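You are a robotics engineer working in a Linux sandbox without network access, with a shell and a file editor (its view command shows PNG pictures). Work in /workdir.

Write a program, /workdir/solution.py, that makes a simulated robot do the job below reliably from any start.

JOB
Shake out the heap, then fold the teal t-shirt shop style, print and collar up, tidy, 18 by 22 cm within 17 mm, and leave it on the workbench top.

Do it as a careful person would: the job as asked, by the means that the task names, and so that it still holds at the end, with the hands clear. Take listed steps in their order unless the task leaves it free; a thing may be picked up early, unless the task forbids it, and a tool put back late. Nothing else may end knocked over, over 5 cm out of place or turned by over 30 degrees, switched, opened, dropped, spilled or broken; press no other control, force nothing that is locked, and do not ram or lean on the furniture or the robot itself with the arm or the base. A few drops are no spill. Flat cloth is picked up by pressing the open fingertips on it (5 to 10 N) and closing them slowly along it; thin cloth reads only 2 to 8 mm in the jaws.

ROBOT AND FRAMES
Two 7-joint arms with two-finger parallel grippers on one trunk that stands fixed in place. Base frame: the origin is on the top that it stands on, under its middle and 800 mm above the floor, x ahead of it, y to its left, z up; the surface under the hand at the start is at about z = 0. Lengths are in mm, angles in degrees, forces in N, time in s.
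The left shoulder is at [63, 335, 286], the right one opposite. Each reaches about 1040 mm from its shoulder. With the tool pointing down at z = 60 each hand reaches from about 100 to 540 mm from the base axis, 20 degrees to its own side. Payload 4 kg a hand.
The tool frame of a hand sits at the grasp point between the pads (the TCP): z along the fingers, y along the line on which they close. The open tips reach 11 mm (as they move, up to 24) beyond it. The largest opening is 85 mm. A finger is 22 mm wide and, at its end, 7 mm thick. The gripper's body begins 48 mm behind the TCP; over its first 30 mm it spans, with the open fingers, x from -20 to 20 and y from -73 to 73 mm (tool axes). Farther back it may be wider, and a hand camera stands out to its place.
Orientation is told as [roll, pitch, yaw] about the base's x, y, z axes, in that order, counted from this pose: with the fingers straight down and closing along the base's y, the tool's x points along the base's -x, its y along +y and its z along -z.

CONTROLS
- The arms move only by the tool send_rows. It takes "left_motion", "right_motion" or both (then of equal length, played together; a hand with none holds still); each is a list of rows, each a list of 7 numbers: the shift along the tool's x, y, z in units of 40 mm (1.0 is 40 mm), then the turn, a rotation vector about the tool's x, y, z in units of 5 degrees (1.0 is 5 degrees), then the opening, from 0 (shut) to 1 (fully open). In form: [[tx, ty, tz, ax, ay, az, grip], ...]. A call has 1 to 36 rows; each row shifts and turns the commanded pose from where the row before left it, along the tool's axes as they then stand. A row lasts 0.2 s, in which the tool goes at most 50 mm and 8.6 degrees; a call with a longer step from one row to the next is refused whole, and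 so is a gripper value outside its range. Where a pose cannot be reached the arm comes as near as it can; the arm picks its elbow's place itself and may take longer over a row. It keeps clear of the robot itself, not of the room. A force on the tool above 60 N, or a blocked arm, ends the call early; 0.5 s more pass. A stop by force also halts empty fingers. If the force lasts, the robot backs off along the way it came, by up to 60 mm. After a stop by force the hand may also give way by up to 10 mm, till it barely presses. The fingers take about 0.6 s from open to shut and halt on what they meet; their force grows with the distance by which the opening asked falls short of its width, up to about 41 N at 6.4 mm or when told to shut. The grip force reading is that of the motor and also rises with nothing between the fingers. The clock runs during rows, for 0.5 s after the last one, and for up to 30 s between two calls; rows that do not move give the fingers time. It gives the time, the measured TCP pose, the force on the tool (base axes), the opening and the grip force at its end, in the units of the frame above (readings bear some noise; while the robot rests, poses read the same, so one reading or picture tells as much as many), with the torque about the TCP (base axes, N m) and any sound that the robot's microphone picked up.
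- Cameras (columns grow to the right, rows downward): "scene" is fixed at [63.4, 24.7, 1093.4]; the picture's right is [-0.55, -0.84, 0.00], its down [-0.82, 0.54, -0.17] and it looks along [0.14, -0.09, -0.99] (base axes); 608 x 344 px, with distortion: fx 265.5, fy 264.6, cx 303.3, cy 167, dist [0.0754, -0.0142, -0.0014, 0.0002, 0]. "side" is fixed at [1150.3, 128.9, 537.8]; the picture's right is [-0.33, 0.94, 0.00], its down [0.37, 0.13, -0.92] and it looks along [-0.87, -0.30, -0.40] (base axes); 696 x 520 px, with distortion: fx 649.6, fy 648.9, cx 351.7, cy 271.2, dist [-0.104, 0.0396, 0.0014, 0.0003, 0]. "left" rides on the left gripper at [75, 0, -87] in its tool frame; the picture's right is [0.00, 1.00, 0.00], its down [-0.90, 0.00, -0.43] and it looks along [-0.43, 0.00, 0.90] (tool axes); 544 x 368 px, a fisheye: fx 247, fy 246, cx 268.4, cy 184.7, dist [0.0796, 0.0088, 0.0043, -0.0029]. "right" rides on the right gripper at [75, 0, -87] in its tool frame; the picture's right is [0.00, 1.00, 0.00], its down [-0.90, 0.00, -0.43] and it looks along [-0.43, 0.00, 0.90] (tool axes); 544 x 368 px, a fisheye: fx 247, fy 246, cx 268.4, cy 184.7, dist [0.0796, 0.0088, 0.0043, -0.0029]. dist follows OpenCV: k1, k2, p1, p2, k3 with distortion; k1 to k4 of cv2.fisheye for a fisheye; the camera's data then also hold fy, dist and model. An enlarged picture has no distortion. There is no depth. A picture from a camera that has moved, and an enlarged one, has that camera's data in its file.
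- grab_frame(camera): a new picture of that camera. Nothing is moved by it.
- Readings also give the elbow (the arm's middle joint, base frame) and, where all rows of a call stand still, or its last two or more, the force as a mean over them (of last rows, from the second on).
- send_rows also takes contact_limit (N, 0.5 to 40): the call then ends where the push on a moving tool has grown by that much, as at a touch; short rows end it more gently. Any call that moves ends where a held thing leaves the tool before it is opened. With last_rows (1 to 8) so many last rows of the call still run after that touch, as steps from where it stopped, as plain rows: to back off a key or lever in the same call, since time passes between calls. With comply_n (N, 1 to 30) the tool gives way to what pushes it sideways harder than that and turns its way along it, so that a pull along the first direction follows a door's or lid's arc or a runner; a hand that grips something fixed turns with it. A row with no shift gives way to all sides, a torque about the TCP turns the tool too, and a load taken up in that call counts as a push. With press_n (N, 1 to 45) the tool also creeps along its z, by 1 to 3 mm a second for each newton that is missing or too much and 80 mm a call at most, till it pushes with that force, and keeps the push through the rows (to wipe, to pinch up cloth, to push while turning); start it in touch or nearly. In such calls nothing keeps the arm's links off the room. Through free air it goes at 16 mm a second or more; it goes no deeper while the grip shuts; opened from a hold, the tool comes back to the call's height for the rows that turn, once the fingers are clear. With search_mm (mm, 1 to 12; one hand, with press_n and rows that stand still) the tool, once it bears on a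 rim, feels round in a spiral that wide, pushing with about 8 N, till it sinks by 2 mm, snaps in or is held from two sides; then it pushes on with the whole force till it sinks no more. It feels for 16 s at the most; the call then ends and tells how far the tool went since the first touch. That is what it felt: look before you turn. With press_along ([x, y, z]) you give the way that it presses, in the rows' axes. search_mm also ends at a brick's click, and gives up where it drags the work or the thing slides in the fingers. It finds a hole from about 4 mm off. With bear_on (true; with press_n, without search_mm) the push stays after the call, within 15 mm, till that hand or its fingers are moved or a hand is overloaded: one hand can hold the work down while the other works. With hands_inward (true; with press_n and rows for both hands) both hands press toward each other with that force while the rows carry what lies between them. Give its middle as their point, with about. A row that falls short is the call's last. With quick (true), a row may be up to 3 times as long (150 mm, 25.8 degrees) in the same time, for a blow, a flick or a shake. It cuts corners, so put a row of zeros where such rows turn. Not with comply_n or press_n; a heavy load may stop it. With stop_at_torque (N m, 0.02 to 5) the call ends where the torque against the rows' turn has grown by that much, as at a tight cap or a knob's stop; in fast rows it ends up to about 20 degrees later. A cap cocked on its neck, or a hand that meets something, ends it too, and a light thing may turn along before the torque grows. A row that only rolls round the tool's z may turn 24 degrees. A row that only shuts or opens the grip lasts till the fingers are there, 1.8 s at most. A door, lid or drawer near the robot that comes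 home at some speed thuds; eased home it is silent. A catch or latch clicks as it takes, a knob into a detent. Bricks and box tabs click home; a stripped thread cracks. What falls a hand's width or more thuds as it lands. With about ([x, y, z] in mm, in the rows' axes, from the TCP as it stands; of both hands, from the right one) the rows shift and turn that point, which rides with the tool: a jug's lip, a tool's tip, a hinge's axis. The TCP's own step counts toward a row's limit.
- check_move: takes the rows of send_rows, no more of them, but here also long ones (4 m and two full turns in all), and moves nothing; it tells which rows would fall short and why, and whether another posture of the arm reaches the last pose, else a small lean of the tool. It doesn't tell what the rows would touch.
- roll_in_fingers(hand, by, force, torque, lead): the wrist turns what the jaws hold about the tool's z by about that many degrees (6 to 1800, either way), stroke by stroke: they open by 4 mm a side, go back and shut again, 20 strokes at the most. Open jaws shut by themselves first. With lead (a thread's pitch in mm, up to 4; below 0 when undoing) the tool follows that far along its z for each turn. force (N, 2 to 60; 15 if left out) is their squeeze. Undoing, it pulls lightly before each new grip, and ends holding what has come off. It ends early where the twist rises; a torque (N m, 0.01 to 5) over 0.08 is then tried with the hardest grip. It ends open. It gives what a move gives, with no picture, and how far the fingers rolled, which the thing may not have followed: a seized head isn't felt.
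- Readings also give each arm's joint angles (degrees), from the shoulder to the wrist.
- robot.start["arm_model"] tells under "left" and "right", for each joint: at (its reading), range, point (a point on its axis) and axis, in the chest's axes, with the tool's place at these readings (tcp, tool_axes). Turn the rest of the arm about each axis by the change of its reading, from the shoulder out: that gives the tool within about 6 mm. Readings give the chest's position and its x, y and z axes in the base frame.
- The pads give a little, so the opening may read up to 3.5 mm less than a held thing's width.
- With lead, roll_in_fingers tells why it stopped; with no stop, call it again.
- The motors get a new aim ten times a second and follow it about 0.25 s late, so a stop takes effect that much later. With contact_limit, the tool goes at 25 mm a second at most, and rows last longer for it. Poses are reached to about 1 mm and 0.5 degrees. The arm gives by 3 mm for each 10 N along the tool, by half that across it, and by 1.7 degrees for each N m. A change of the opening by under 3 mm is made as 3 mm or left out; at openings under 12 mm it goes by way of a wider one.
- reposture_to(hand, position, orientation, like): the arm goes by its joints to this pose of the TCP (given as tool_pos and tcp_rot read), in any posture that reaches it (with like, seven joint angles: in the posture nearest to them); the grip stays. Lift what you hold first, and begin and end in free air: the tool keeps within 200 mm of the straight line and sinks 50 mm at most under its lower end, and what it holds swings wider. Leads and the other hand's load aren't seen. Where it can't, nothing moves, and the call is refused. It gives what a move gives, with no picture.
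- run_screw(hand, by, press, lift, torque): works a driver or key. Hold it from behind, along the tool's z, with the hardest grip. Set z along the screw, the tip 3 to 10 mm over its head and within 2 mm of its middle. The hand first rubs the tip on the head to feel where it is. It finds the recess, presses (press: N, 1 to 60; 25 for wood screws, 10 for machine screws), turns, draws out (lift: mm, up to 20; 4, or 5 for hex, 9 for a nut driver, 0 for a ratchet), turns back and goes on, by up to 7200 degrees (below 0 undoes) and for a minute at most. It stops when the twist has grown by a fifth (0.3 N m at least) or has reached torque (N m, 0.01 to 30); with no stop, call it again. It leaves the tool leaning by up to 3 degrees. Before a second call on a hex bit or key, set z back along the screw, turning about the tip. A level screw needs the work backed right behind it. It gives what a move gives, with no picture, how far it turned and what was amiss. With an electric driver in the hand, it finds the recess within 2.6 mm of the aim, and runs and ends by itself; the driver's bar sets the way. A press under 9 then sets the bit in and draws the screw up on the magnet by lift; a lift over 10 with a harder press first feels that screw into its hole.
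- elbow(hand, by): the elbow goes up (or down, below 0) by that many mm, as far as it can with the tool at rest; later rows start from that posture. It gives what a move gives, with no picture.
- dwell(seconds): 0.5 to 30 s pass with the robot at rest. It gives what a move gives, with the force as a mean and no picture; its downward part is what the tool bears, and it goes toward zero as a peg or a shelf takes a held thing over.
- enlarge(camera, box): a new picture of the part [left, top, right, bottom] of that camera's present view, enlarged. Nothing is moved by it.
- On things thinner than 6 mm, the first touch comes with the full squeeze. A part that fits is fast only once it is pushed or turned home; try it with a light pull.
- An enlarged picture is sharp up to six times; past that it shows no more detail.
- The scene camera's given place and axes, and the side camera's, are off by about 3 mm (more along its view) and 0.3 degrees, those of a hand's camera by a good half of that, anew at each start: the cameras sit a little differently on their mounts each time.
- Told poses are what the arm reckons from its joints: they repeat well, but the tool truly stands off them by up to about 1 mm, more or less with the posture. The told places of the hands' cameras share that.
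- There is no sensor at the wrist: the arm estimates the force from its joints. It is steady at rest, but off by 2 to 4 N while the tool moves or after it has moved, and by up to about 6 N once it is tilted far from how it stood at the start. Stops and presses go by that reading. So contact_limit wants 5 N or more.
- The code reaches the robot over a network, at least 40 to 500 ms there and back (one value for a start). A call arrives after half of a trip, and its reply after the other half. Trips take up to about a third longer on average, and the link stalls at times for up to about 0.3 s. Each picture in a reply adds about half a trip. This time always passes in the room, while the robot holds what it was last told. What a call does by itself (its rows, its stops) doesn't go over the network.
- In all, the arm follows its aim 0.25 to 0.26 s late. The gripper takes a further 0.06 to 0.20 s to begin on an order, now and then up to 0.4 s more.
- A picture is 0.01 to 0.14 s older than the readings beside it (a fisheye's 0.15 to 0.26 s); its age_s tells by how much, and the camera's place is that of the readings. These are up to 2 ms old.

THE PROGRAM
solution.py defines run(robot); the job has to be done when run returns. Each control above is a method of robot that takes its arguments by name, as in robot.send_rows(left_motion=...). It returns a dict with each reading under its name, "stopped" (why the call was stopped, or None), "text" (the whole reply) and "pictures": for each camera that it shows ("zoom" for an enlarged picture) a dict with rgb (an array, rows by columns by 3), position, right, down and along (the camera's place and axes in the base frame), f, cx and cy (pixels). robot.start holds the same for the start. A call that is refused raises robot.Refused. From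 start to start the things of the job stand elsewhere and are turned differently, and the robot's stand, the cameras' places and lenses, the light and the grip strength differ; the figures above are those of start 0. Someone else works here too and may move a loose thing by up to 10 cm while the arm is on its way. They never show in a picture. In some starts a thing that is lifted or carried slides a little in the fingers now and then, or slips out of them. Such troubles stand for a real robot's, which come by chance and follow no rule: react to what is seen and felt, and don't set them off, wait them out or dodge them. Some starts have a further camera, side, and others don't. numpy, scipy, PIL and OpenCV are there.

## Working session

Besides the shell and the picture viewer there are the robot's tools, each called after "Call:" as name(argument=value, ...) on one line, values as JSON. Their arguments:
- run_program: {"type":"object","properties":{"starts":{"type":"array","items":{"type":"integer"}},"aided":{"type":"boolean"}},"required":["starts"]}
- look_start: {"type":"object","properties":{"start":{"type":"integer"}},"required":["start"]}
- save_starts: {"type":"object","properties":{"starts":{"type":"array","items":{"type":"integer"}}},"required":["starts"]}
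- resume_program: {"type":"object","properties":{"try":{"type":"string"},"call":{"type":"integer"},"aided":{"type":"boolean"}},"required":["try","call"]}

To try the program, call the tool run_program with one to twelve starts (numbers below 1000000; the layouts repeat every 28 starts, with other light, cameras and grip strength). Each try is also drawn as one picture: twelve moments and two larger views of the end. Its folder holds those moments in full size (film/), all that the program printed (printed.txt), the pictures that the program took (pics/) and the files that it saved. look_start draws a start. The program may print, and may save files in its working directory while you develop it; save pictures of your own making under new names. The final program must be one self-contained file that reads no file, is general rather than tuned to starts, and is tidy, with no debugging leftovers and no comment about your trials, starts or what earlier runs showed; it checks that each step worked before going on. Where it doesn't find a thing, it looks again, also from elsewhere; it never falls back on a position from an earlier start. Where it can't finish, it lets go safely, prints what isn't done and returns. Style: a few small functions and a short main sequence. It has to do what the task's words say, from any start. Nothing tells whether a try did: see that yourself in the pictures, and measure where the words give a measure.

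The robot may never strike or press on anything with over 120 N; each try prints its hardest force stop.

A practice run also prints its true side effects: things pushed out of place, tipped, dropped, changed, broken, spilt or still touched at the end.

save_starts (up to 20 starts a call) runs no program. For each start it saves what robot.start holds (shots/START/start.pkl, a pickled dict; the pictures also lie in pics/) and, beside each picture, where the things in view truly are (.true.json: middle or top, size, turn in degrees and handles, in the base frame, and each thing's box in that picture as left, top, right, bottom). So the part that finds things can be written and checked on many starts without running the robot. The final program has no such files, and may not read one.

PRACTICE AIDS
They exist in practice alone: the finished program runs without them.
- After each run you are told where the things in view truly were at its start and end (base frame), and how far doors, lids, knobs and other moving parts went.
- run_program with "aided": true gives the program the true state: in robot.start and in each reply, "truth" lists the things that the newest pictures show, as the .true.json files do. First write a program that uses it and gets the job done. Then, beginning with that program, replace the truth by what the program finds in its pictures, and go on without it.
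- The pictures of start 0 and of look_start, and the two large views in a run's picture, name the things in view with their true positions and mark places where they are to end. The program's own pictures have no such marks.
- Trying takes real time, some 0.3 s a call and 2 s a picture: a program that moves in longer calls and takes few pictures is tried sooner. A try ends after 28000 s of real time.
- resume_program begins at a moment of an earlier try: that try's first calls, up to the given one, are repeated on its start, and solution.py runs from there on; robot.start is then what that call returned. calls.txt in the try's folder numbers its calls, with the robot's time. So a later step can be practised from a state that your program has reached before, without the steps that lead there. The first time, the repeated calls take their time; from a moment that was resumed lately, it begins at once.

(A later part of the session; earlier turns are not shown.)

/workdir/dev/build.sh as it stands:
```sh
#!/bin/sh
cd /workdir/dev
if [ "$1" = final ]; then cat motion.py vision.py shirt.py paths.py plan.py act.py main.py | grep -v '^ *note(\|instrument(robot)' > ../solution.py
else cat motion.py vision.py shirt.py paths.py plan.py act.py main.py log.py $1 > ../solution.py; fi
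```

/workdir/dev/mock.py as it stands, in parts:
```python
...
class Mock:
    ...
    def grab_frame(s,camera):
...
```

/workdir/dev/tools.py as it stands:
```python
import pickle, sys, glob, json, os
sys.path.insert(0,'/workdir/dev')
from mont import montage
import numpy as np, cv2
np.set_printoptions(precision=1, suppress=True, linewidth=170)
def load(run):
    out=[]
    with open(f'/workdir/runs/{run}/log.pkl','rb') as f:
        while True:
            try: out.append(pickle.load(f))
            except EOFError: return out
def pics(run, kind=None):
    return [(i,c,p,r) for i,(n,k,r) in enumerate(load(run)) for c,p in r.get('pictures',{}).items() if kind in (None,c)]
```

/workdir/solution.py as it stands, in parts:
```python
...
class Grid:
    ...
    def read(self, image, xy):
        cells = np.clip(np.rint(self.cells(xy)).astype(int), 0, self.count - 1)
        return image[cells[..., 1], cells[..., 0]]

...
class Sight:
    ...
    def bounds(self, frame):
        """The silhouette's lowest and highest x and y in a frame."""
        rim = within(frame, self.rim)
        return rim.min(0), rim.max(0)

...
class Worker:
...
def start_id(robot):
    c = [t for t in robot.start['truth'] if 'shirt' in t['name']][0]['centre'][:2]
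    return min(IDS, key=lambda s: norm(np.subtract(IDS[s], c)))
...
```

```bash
        self.carry({h: way + 70 * away[h] for h, way in ways.items()}, [first], step=8, contact_limit=5)
        for hand in HANDS:
            ways[hand][first:] += away[hand] * (norm(arms.now("left")[:2] - arms.now("right")[:2]) - 16 - norm(span)) / 2

    def lay(self, corners, paths, frame, stretch=False):
        """Lifts the shirt by two corners, shakes it, and lays it down along two paths in a frame."""
        spots, outwards = zip(*corners)
        laid = [place(frame, path) for path in paths]
        *leads, turns = turning(at(spots, 200), [path[0] for path in laid])
        turns = np.concatenate([[0, 0], turns, np.full(len(laid[0]), turns[-1] + turns[0])])
        ways = self.planner.ways([np.vstack([at(spot, 0), at(spot, 120), *parts]) for spot, *parts in zip(spots, leads, laid)],
                                 outwards, turns)
        self.pinch(ways, outwards)
        self.carry(ways, slice(1, 7))
        self.arms.raise_elbows()
        if stretch:
            self.stretch(ways, 7)
        else:
            self.shake(HANDS, 50, 2)
        self.carry(ways, [7])
        self.shake(HANDS, 50, 2)
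        self.carry(ways, slice(8, None), step=35)
        self.release(HANDS, unit(laid[0][-1, :2] - laid[0][-2, :2]))
        self.cloth = np.mean([path[3, :2] for path in laid], 0)

    def spread_by_ends(self, sight, pairs, sleeve_hand):
        """Holds the drawn-out shirt by two far ends, so that it falls open. Tells whether a pair was in reach."""
        planner = self.planner
        orders = [[sight.tip(point) for point in pair[::step]] for pair in pairs for step in (1, -1)]
        costs = [planner.paths(*(at([spot], 0) for spot, _ in order)) + self.worn(*(spot for spot, _ in order))
                 for order in orders]
        if min(costs) > LIMIT + 100:
            return False
        corners = orders[np.argmin(costs)]
        held = np.array([spot for spot, _ in corners])
        shape = np.vstack([along(both_sides([(235, 0), (190, -260), (90, -310)]), 50),
                           np.mgrid[-150:151:75, -225:-74:75].reshape(2, -1).T])
        plans = []
        for side in (1, -1):
            grips = np.array([(side, 0), (-side, 0)]) * min(0.5 * norm(held[0] - held[1]), 200)
            paths, tail = laying(grips, shape), np.sign(grips[HANDS.index(other(sleeve_hand)), 0])
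            later = {sleeve_hand: [(tail * 100, -270, 0)], other(sleeve_hand): [(tail * 215, 0, 0)]}

            def cost(frames, rough):
                then = planner.paths(*(place(frames, later[h]) for h in HANDS), rough)
                return planner.lay(frames, paths, held, rough) + np.minimum(0.5 * then, 120)

            frames, costs = planner.places(shape, cost, count=120)
            plans.append((costs.min(), frames[np.argmin(costs)], paths))
        cost, frame, paths = min(plans, key=lambda plan: plan[0])
        note(f"ends cost {cost:.0f} goal {frame.round()}")
        self.lay(corners, paths, frame, stretch=True)
        return True

    def holds_of(self, sight, frame):
        """The pairs of corners by which the shirt can be laid: cost, corners, grips and tilt, left hand first."""
        for (marks, stretches), mirror, extra, tilt in ((SIDE_HOLD, 1, 0, ROCK), (SIDE_HOLD, MIRROR, 0, ROCK),
                                                        (HEM_HOLD, 1, HEM_EXTRA, 0)):
            points = [sight.corner(frame, mark[0]) for mark in marks * mirror]
            plain = [sight.matches(frame, stretch * mirror) for stretch in stretches]
            if max(plain) > 0.6 and all(point is not None for point in points):
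                for step in (1, -1):
                    corners = [sight.tip(point) for point in points[::step]]
                    held = [spot for spot, _ in corners]
                    reach = self.planner.paths(*at(held, 0)[:, None])
                    note(f"hold {within(frame, held).round().tolist()} reach {reach:.0f} plain {np.round(plain, 2).tolist()}")
                    if reach < LIMIT:
                        yield (0.5 * reach + extra + 300 * (1 - np.mean(plain)) + self.worn(*held), corners,
                               grips_at(marks * mirror)[::step], tilt * step)

    def lay_flat(self, sight, frame):
        """Lays the shirt out by a side or by its hem, on its print if it can. Tells whether it did."""
        planner, plans, holds = self.planner, [], list(self.holds_of(sight, frame))
        frames, folding = planner.fold_places() if holds else ((), ())
        flips = (MIRROR, 1) if sight.print_area() > 2000 else (1, MIRROR)
        for extra, corners, grips, tilt in holds:
            for flip, face_up in zip(flips, (0, 500)):
                paths = laying(grips * flip, COVER, tilt)
                costs = planner.lay(frames, paths, [spot for spot, _ in corners])
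                best = np.argmin(costs + folding)
                note(f"option {(grips * flip).round().tolist()} extra {extra:.0f} up {face_up} lay {costs[best]:.0f} folding {folding[best]:.0f} goal {frames[best].round()}")
                if costs[best] < LIMIT:
                    plans.append((extra + face_up + costs[best] + folding[best], corners, paths, frames[best]))
        if plans:
            note(f"chosen {min(plans, key=lambda plan: plan[0])[3].round()}")
            self.lay(*min(plans, key=lambda plan: plan[0])[1:])
        return bool(plans)

    def fold(self, frame, fold):
        """Pinches the cloth where two paths begin and carries it over along them."""
        paths = [place(frame, path) for path in fold]
        paths = min(paths, paths[::-1], key=lambda order: self.planner.paths(*order))
        note(f"fold cost {self.planner.paths(*paths):.0f} from {[p[0, :2].round().tolist() for p in fold]} to {[p[-1, :2].round().tolist() for p in fold]}")
        if self.planner.paths(*paths) > LIMIT + 100:
            raise Trouble("the fold is out of reach")
        onward = unit(paths[0][-1, :2] - paths[0][0, :2])
        ways = self.planner.ways(paths, [-onward] * 2)
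        self.pinch(ways, [-onward] * 2)
        self.carry(ways, slice(1, None), step=30)
        self.release(HANDS, onward)
'''
open('/workdir/dev/act.py','w').write(out)
E
cat > dev/main.py <<'E'


# ---------------------------------------------------------------- the job

def lies_flat(sight, frame):
    low, high = sight.bounds(frame)
    note(f"body {sight.matches(frame, BODY):.2f} low {low.round()} high {high.round()}")
    return sight.matches(frame, BODY) > 0.8 and min(-low[0], high[0]) > SLEEVES and sight.print_area() < 300


def tips_to_lift(sight, frame, known, sleeve_hand):
    """The silhouette's tips, each with a cost and the hand that is to get it. Plain corners of the shirt come first."""
    for point, blunt in sight.tips():
        local = within(frame, point)
        near = RIM[norm(RIM - local) < 90]
        plain = known and len(near) > 10 and sight.matches(frame, near)
        yield point, blunt - plain, other(sleeve_hand) if plain and local[1] < -300 else sleeve_hand


def diagonals(sight, frame):
    if not DIAGONAL or sight.matches(frame, HEM_HOLD[1][0]) < 0.7 or sight.bounds(frame)[1][1] > -50:
        return []
    pairs = [[sight.corner(frame, HEM_CORNER[0] * m), sight.corner(frame, SLEEVE[0] * m * MIRROR)] for m in (1, MIRROR)]
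    return [pair for pair in pairs if pair[0] is not None and pair[1] is not None]


def flatten(worker, sight, sleeve_hand):
    """Shakes the shirt out until it lies flat on its print."""
    drawn_out = False
    for _ in range(ROUNDS):
        frame = sight.fit(RIM)
        known = sight.matches(frame, RIM) > 0.36 and sight.area > 65000
        note(f"area {sight.area} share {sight.matches(frame, RIM):.2f} print {sight.print_area()} folding - {sleeve_hand}", sight, frame)
        if lies_flat(sight, frame):
            return sight, frame
        if worker.arms.reading["time_s"] > DEADLINE:
            break
        try:
            if known and diagonals(sight, frame) and worker.spread_by_ends(sight, diagonals(sight, frame), sleeve_hand):
                drawn_out = False
            elif known and worker.lay_flat(sight, frame):
                drawn_out = False
            elif drawn_out and norm(np.subtract(*sight.ends())) > 400 and worker.spread_by_ends(sight, [sight.ends()], sleeve_hand):
                drawn_out = False
            else:
                worker.shake_out(sight, list(tips_to_lift(sight, frame, known, sleeve_hand)))
                drawn_out = True
        except Trouble as trouble:
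            print("Starting a step over:", str(trouble)[:80])
            worker.put_down()
        sight = worker.look()
    raise Trouble("the shirt does not lie flat")


def find_again(worker, frame, folds_made):
    """Looks at the shirt and finds its frame anew, near a given one."""
    sight = worker.look()
    frame = sight.squared(frame) if folds_made > 1 else sight.fit(BODY[BODY[:, 0] < 60], frame)
    low, high = sight.bounds(frame)
    note(f"rect {(high - low).round()} low {low.round()} high {high.round()} fill {sight.area / (high - low).prod():.2f} print {sight.print_area()} frame {frame.round()}", sight, frame)
    return sight, frame


def next_fold(sight, frame, folds_made):
    """The paths of the next fold: one side onto the back, the other side, then the collar's end onto the hem."""
    def grips(*marks):
        return within(frame, [sight.edge(frame, mark)[0] for mark in marks])

    if folds_made == 0:
        return side_fold(grips(SLEEVE, HEM_SIDE), WIDTH / 2)
    if folds_made == 1:
        return side_fold(grips(SLEEVE * MIRROR, HEM_SIDE * MIRROR), sight.bounds(frame)[1][0] - WIDTH)
    return top_fold(grips(SHOULDER, SHOULDER * MIRROR))


def fold_up(worker, sight, frame):
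    for made in range(3):
        worker.fold(frame, next_fold(sight, frame, made))
        sight, frame = find_again(worker, frame, made + 1)
    low, high = sight.bounds(frame)
    print("size", (high - low).round(), f"fill {sight.area / (high - low).prod():.2f}")


def run(robot):
    robot = instrument(robot)
    worker = Worker(robot)
    try:
        sight = worker.survey()
        fold_up(worker, *flatten(worker, sight, worker.planner.sleeve_hand()))
        robot.grab_frame(camera="side")
    except (Trouble, Lost) as trouble:
        print("Not done:", str(trouble)[:80])
        worker.put_down()


ROUNDS, DEADLINE, SLEEVES, DIAGONAL = 12, 1e9, 205, 0
E
python3 - <<'E'
import sys; sys.path.insert(0,'/workdir/dev')
from sub import sub
sub('log.py',"for n in ('lay', 'strip'): logged(Planner, n)","for n in ('strip', 'fold_places'): logged(Planner, n)", "str(r).replace('\\n', ' ')[:200]", "str(r).replace('\\n', ' ')[:60]")
s=open('/workdir/dev/mock.py').read()
s=s.replace("e,w,st=arm_points(s.a.shoulder[h],tip,lean)","L,st=arm_links(s.a.shoulder[h],tip,lean); e=L[2]")
s=s.replace("""                if contact_limit and (tip[2]<0""","""                if key==list(k)[-1]: s.clash()
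                if contact_limit and (tip[2]<0""")
s=s.replace("    say=set()\n","""    say=set()
    def clash(s):
        L=[]; C=[]
        for h,(p,A) in s.st.items():
            tip=p+TIP*A[:,2]; l,st=arm_links(s.a.shoulder[h],tip,unit(A[:2,2])*between(A[:,2],-UP)); L.append(l); C.append(np.array([p+A@[0,0,-87],p+A@[80,0,-87]])); s.low['strain']=max(s.low.get('strain',0),st)
        for k,v in (('arm',apart(*L)),('mast',min(apart(l,MAST) for l in L)),('cam',min(apart(C[0],L[1]),apart(C[1],L[0]),apart(*C))),('post',min(apart(c,q) for c in C for q in (MAST,*[np.array([at(x,0),x]) for x in s.a.shoulder.values()])))): s.low[k]=min(s.low.get(k,999),v)
    low={}
""")
s=s.replace("print(' ',text,sorted(M.say)[:3],end=';'); M.say.clear()","print(' ',text,sorted(M.say)[:2],{k:round(float(v)) for k,v in M.low.items()}); M.say.clear(); M.low.clear()")
s=s.replace("    hook(Planner,'lay',lambda r,*a:last.update(cost=r[0]))\n","")
s=s.replace("""def laid(r,spots,grips,shape,frame,stretch=False,**k):
        M.print=None""","""def laid(r,spots,paths,frame,stretch=False,**k):
        grips=paths[:,-1,:2]; was=M.print is not None; M.print=None""")
s=s.replace("""last['frame']=frame
        shot(M,f"lay {last.pop('cost'):.0f}")""","""last['frame']=frame
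        shot(M,'lay')""")
s=s[:s.index("    def slid(")]+s[s.index("    t0=time.time(); k=len(ims)"):]
s=s.replace("if l.startswith('NOTE')))","if l.startswith(('NOTE','PLAN')) and 'body' not in l and (os.environ['V']=='2' or ' grip ' not in l)))")
open('/workdir/dev/mock.py','w').write(s)
E
cat > dev/x4.py <<'E'
def variant(robot):
    for k in ('ROCK', 'DIAGONAL'):
        if k in os.environ: globals()[k] = int(os.environ[k])
E
dev/build.sh x4.py; rm -f v/a.png; V=2 python3 dev/mock.py 0 2>&1 | cut -c1-200 | tail -70
```

```text
  0 tip [] {'strain': 12, 'arm': 318, 'mast': 263, 'cam': 236, 'post': 215}
  lay [] {'strain': 1, 'arm': 213, 'mast': 144, 'cam': 216, 'post': 152}
  lay [] {'strain': 1, 'arm': 172, 'mast': 151, 'cam': 173, 'post': 160}
  sides [] {'strain': 2, 'arm': 136, 'mast': 103, 'cam': 99, 'post': 82}
  top ['l strain 18 j7 -116 z -0', 'l strain 18 j7 -116 z 18'] {'strain': 27, 'arm': 162, 'mast': 141, 'cam': 83, 'post': 141}
size [178. 218.] fill 1.01

0: sim 174 cpu 62
PLAN fold_places (array([[ 464., -432., -150.],        [ 464., -456., -150.], 7.4s
NOTE #12 t=9.8 sleeve hand 168 190 best place [ 464. -432. -150.] 63
NOTE #12 t=9.8 area 29092 share 0.18 print 0 folding - right
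PLAN strip (array([260., -12.]), array([ 464., -288., -142.])) 0.6s
NOTE #12 t=9.8 grip left cost 3 swivel 0 lean 0.0
NOTE #12 t=9.8 grip left cost 28 swivel 15 lean -20.0
NOTE #28 t=40.7 area 46020 share 0.27 print 0 folding - right
NOTE #28 t=40.7 ends cost 2 goal [ 200. -312.  112.]
NOTE #28 t=40.7 grip left cost 5 swivel 0 lean 0.0
NOTE #28 t=40.7 grip right cost 3 swivel 0 lean 0.0
NOTE #28 t=40.7 grip left cost 5 swivel 0 lean 0.0
NOTE #46 t=71.2 area 106488 share 0.67 print 7128 folding - right
NOTE #46 t=71.2 hold [[-140.0, -389.0], [-214.0, -118.0]] reach 3 plain [0.72, 1.0]
NOTE #46 t=71.2 hold [[-214.0, -118.0], [-140.0, -389.0]] reach 12 plain [0.72, 1.0]
PLAN fold_places (array([[ 464., -432., -150.],        [ 464., -456., -150.], 7.2s
NOTE #46 t=71.2 option [[132.0, -395.0], [213.0, -112.0]] extra 43 up 0 lay 90 folding 98 goal [ 440. -384. -135.]
NOTE #46 t=71.2 option [[-132.0, -395.0], [-213.0, -112.0]] extra 43 up 500 lay 178 folding 156 goal [ 176. -288.   90.]
NOTE #46 t=71.2 option [[213.0, -112.0], [132.0, -395.0]] extra 47 up 0 lay 100 folding 157 goal [ 560. -144.  -60.]
NOTE #46 t=71.2 option [[-213.0, -112.0], [-132.0, -395.0]] extra 47 up 500 lay 93 folding 91 goal [224. -24.  15.]
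NOTE #46 t=71.2 chosen [ 440. -384. -135.]
NOTE #46 t=71.2 grip left cost 11 swivel 0 lean 2.5
NOTE #46 t=71.2 grip right cost 5 swivel 0 lean 0.0
NOTE #46 t=71.2 grip left cost 11 swivel 0 lean 2.5
NOTE #64 t=104.3 area 144196 share 1.00 print 20 folding - right
NOTE #64 t=104.3 fold cost 61 from [[223.0, -113.0], [128.0, -397.0]] to [[-34.0, -113.0], [61.0, -397.0]]
NOTE #64 t=104.3 grip left cost 59 swivel 0 lean -7.5
NOTE #64 t=104.3 grip right cost 47 swivel 0 lean 15.0
NOTE #64 t=104.3 grip left cost 59 swivel 0 lean -7.5
NOTE #78 t=127.4 rect [339. 431.] low [-246. -419.] high [93. 13.] fill 0.75 print 16 frame [ 441. -385.  225.]
NOTE #78 t=127.4 fold cost 5 from [[-220.0, -116.0], [-128.0, -397.0]] to [[38.0, -116.0], [-54.0, -397.0]]
NOTE #78 t=127.4 grip left cost 1 swivel 0 lean 0.0
NOTE #78 t=127.4 grip right cost 11 swivel 0 lean 0.0
NOTE #78 t=127.4 grip left cost 1 swivel 0 lean 0.0
NOTE #92 t=149.7 rect [179. 431.] low [ -89. -418.] high [89. 13.] fill 0.97 print 0 frame [ 437. -388.  225.]
NOTE #92 t=149.7 fold cost 43 from [[66.0, -27.0], [-71.0, -27.0]] to [[66.0, -405.0], [-71.0, -405.0]]
NOTE #92 t=149.7 grip left cost 35 swivel 15 lean 27.5
NOTE #92 t=149.7 grip right cost 37 swivel 0 lean 0.0
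NOTE #92 t=149.7 grip left cost 47 swivel 15 lean 27.5
NOTE #106 t=174.4 rect [178. 218.] low [ -89. -205.] high [89. 13.] fill 1.01 print 7072 frame [ 288. -237.  225.]
```

```bash
cd /workdir; rm -f v/a.png; V=1 python3 dev/mock.py 4 2 16 6 2>&1 | grep -v ' hold \| area \|rect' | cut -c1-170
```

```text
  4 tip ['r strain 0 j7 173 z 266'] {'strain': 12, 'arm': 318, 'mast': 263, 'cam': 236, 'post': 214}
  lay [] {'strain': 1, 'arm': 187, 'mast': 139, 'cam': 150, 'post': 124}
  lay [] {'strain': 8, 'arm': 174, 'mast': 167, 'cam': 100, 'post': 99}
  sides [] {'strain': 0, 'arm': 156, 'mast': 108, 'cam': 119, 'post': 104}
  top [] {'strain': 16, 'arm': 160, 'mast': 128, 'cam': 118, 'post': 126}
size [178. 218.] fill 1.01

4: sim 174 cpu 52
PLAN fold_places (array([[ 440., -360., -135.],        [ 440., -360., -142.], 6.6s
NOTE #12 t=9.8 sleeve hand 237 202 best place [ 440. -360. -135.] 86
PLAN strip (array([260., -12.]), array([ 464., -288., -142.])) 0.6s
NOTE #28 t=40.5 ends cost 28 goal [416. -48. -45.]
PLAN fold_places (array([[ 440., -360., -135.],        [ 440., -360., -142.], 7.5s
NOTE #46 t=71.4 option [[132.0, -395.0], [213.0, -112.0]] extra 50 up 0 lay 118 folding 86 goal [ 440. -360. -135.]
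NOTE #46 t=71.4 option [[-132.0, -395.0], [-213.0, -112.0]] extra 50 up 500 lay 224 folding 118 goal [176.   0.  22.]
NOTE #46 t=71.4 option [[213.0, -112.0], [132.0, -395.0]] extra 58 up 0 lay 213 folding 86 goal [ 440. -360. -135.]
NOTE #46 t=71.4 option [[-213.0, -112.0], [-132.0, -395.0]] extra 58 up 500 lay 46 folding 220 goal [ 152. -312.  105.]
NOTE #46 t=71.4 chosen [ 440. -360. -135.]
NOTE #64 t=104.7 fold cost 38 from [[223.0, -114.0], [128.0, -398.0]] to [[-34.0, -114.0], [61.0, -398.0]]
NOTE #78 t=127.4 fold cost 36 from [[-221.0, -114.0], [-129.0, -401.0]] to [[37.0, -114.0], [-55.0, -401.0]]
NOTE #92 t=149.7 fold cost 44 from [[71.0, -29.0], [-67.0, -25.0]] to [[71.0, -403.0], [-67.0, -407.0]]

  2 tip ['l strain 0 j7 181 z 302'] {'strain': 15, 'arm': 243, 'mast': 165, 'cam': 166, 'post': 163}
  lay [] {'strain': 0, 'arm': 178, 'mast': 134, 'cam': 131, 'post': 98}
  lay [] {'strain': 15, 'arm': 161, 'mast': 156, 'cam': 120, 'post': 115}
  sides [] {'strain': 0, 'arm': 174, 'mast': 147, 'cam': 125, 'post': 108}
  top [] {'strain': 15, 'arm': 153, 'mast': 161, 'cam': 74, 'post': 161}
size [180. 221.] fill 0.98

2: sim 180 cpu 56
PLAN fold_places (array([[ 464.,  432.,  -30.],        [ 464.,  408.,  -38.], 7.6s
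NOTE #18 t=14.7 sleeve hand 187 171 best place [464. 432. -30.] 58
PLAN strip (array([494., 258.]), array([152., -72., 135.])) 0.6s
NOTE #34 t=45.4 ends cost 5 goal [248. 288.  45.]
PLAN fold_places (array([[ 464.,  432.,  -30.],        [ 464.,  408.,  -38.], 8.1s
NOTE #52 t=76.1 option [[132.0, -395.0], [213.0, -112.0]] extra 44 up 0 lay 90 folding 91 goal [224.  24. 165.]
NOTE #52 t=76.1 option [[-132.0, -395.0], [-213.0, -112.0]] extra 44 up 500 lay 149 folding 101 goal [ 584.  192. -112.]
NOTE #52 t=76.1 option [[213.0, -112.0], [132.0, -395.0]] extra 60 up 0 lay 154 folding 98 goal [200. 216. 112.]
NOTE #52 t=76.1 option [[-213.0, -112.0], [-132.0, -395.0]] extra 60 up 500 lay 104 folding 98 goal [440. 384. -45.]
NOTE #52 t=76.1 chosen [224.  24. 165.]
NOTE #70 t=109.2 fold cost 56 from [[222.0, -116.0], [131.0, -404.0]] to [[-33.0, -116.0], [58.0, -404.0]]
NOTE #84 t=131.7 fold cost 18 from [[-221.0, -112.0], [-129.0, -402.0]] to [[40.0, -112.0], [-52.0, -402.0]]
NOTE #98 t=154.0 fold cost 43 from [[67.0, -28.0], [-69.0, -24.0]] to [[67.0, -404.0], [-69.0, -408.0]]

  16 tip [] {'strain': 3, 'arm': 263, 'mast': 273, 'cam': 236, 'post': 343}
  lay [] {'strain': 0, 'arm': 200, 'mast': 128, 'cam': 165, 'post': 145}
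  lay [] {'strain': 25, 'arm': 232, 'mast': 225, 'cam': 154, 'post': 198}
  sides [] {'strain': 8, 'arm': 235, 'mast': 222, 'cam': 175, 'post': 162}
  top [] {'strain': 0, 'arm': 141, 'mast': 204, 'cam': 155, 'post': 147}
size [182. 221.] fill 0.99

16: sim 172 cpu 52
PLAN fold_places (array([[ 464.,  432.,  -30.],        [ 488.,  456.,  -30.], 7.6s
NOTE #12 t=9.8 sleeve hand 158 155 best place [464. 432. -30.] 57
PLAN strip (array([422., 510.]), array([368.,  48., 172.])) 0.7s
NOTE #28 t=38.7 ends cost 4 goal [224. 288.  52.]
PLAN fold_places (array([[ 464.,  432.,  -30.],        [ 488.,  456.,  -30.], 7.5s
NOTE #46 t=69.2 option [[132.0, -395.0], [213.0, -112.0]] extra 41 up 0 lay 71 folding 88 goal [ 488.  144. -158.]
NOTE #46 t=69.2 option [[-132.0, -395.0], [-213.0, -112.0]] extra 41 up 500 lay 132 folding 94 goal [ 584.  192. -112.]
NOTE #46 t=69.2 option [[213.0, -112.0], [132.0, -395.0]] extra 62 up 0 lay 140 folding 101 goal [200. 216. 112.]
NOTE #46 t=69.2 option [[-213.0, -112.0], [-132.0, -395.0]] extra 62 up 500 lay 89 folding 71 goal [ 488.   96. -158.]
NOTE #46 t=69.2 chosen [ 488.  144. -158.]
NOTE #64 t=102.5 fold cost 31 from [[223.0, -116.0], [130.0, -398.0]] to [[-34.0, -116.0], [59.0, -398.0]]
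NOTE #78 t=125.4 fold cost 68 from [[-220.0, -117.0], [-129.0, -397.0]] to [[33.0, -117.0], [-58.0, -397.0]]
NOTE #92 t=148.1 fold cost 35 from [[69.0, -28.0], [-68.0, -30.0]] to [[69.0, -404.0], [-68.0, -402.0]]

  6 tip [] {'strain': 0, 'arm': 313, 'mast': 280, 'cam': 236, 'post': 259}
  lay [] {'strain': 0, 'arm': 188, 'mast': 216, 'cam': 182, 'post': 178}
  lay ['r strain 41 j7 1 z -0', 'r strain 41 j7 1 z 1'] {'strain': 47, 'arm': 146, 'mast': 141, 'cam': 143, 'post': 148}
  sides [] {'strain': 6, 'arm': 147, 'mast': 99, 'cam': 118, 'post': 96}
  top [] {'strain': 0, 'arm': 158, 'mast': 111, 'cam': 79, 'post': 112}
size [182. 220.] fill 0.99

6: sim 181 cpu 50
PLAN fold_places (array([[ 176.,  -24.,  158.],        [ 296., -192., -165.], 7.4s
NOTE #11 t=9.8 sleeve hand 647 516 best place [176. -24. 158.] 314
PLAN strip (array([188., 762.]), array([ 344.,  312., -158.])) 0.6s
NOTE #27 t=39.1 ends cost 99 goal [128. 408.  98.]
PLAN fold_places (array([[ 176.,  -24.,  158.],        [ 176.,  648.,   22.], 7.2s
NOTE #45 t=69.8 option [[132.0, -395.0], [213.0, -112.0]] extra 101 up 0 lay 224 folding 287 goal [176. -24. 158.]
NOTE #45 t=69.8 option [[-132.0, -395.0], [-213.0, -112.0]] extra 101 up 500 lay 263 folding 400 goal [224. 312.  15.]
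NOTE #45 t=69.8 option [[213.0, -112.0], [132.0, -395.0]] extra 185 up 0 lay 221 folding 287 goal [176. -24. 158.]
NOTE #45 t=69.8 option [[-213.0, -112.0], [-132.0, -395.0]] extra 185 up 500 lay 245 folding 400 goal [224. 312.  15.]
NOTE #45 t=69.8 chosen [176. -24. 158.]
NOTE #69 t=109.6 fold cost 54 from [[222.0, -115.0], [130.0, -395.0]] to [[-33.0, -115.0], [59.0, -395.0]]
NOTE #83 t=132.7 fold cost 115 from [[-220.0, -115.0], [-128.0, -399.0]] to [[34.0, -115.0], [-57.0, -399.0]]
NOTE #97 t=155.0 fold cost 66 from [[71.0, -29.0], [-71.0, -27.0]] to [[71.0, -403.0], [-71.0, -405.0]]
```

View /workdir/v/a.png

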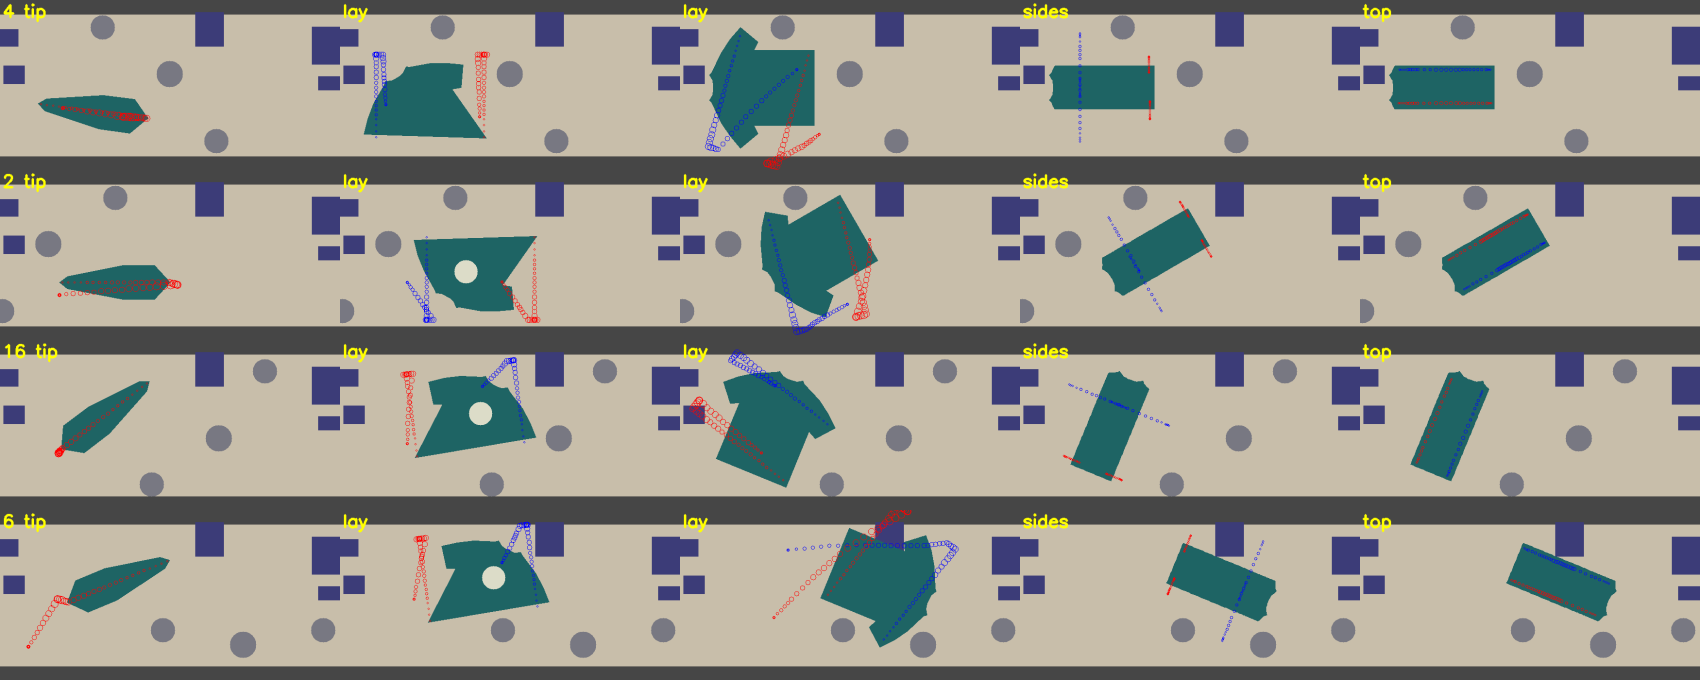

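```bash
cd /workdir && cat > dev/x6.py <<'E'
def variant(robot):
    global ROCK, DIAGONAL, INSET, TIP_INSET, DEADLINE
    s = start_id(robot)
    DEADLINE = 350
    ROCK, DIAGONAL, INSET, TIP_INSET, hem = {
        0: (45, 0, 26, 32, 0), 3: (60, 0, 22, 26, 0), 5: (0, 1, 30, 32, 0), 12: (30, 0, 26, 32, 1),
        4: (45, 0, 22, 32, 0), 10: (45, 1, 26, 26, 0), 2: (60, 0, 30, 32, 0), 7: (0, 0, 26, 32, 0),
        11: (45, 0, 26, 26, 0), 16: (30, 0, 26, 32, 0), 6: (45, 0, 26, 32, 0), 13: (45, 0, 26, 38, 0)}[s]
    print('variant', s, ROCK, DIAGONAL, INSET, TIP_INSET, hem)
    holds, shake = Worker.holds_of, Worker.shake
    def holds_of(w, sight, frame):
        global HEM_EXTRA
        HEM_EXTRA = -400 if hem and sight.bounds(frame)[1][1] < -50 else 600
        return holds(w, sight, frame)
    def shaken(w, hands, *a):
        shake(w, hands, *a)
        if len(hands) == 2 and 'side' in robot.start['pictures']: w.robot.grab_frame(camera='side')
    Worker.holds_of, Worker.shake = holds_of, shaken
E
sed -i 's/        robot.grab_frame(camera="side")/        note("end", robot.grab_frame(camera="side") and None) if "side" in robot.start["pictures"] else 0/' dev/main.py; dev/build.sh x6.py; python3 -c "import ast;ast.parse(open('solution.py').read())"; grep -c environ solution.py
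```

```text
0
```

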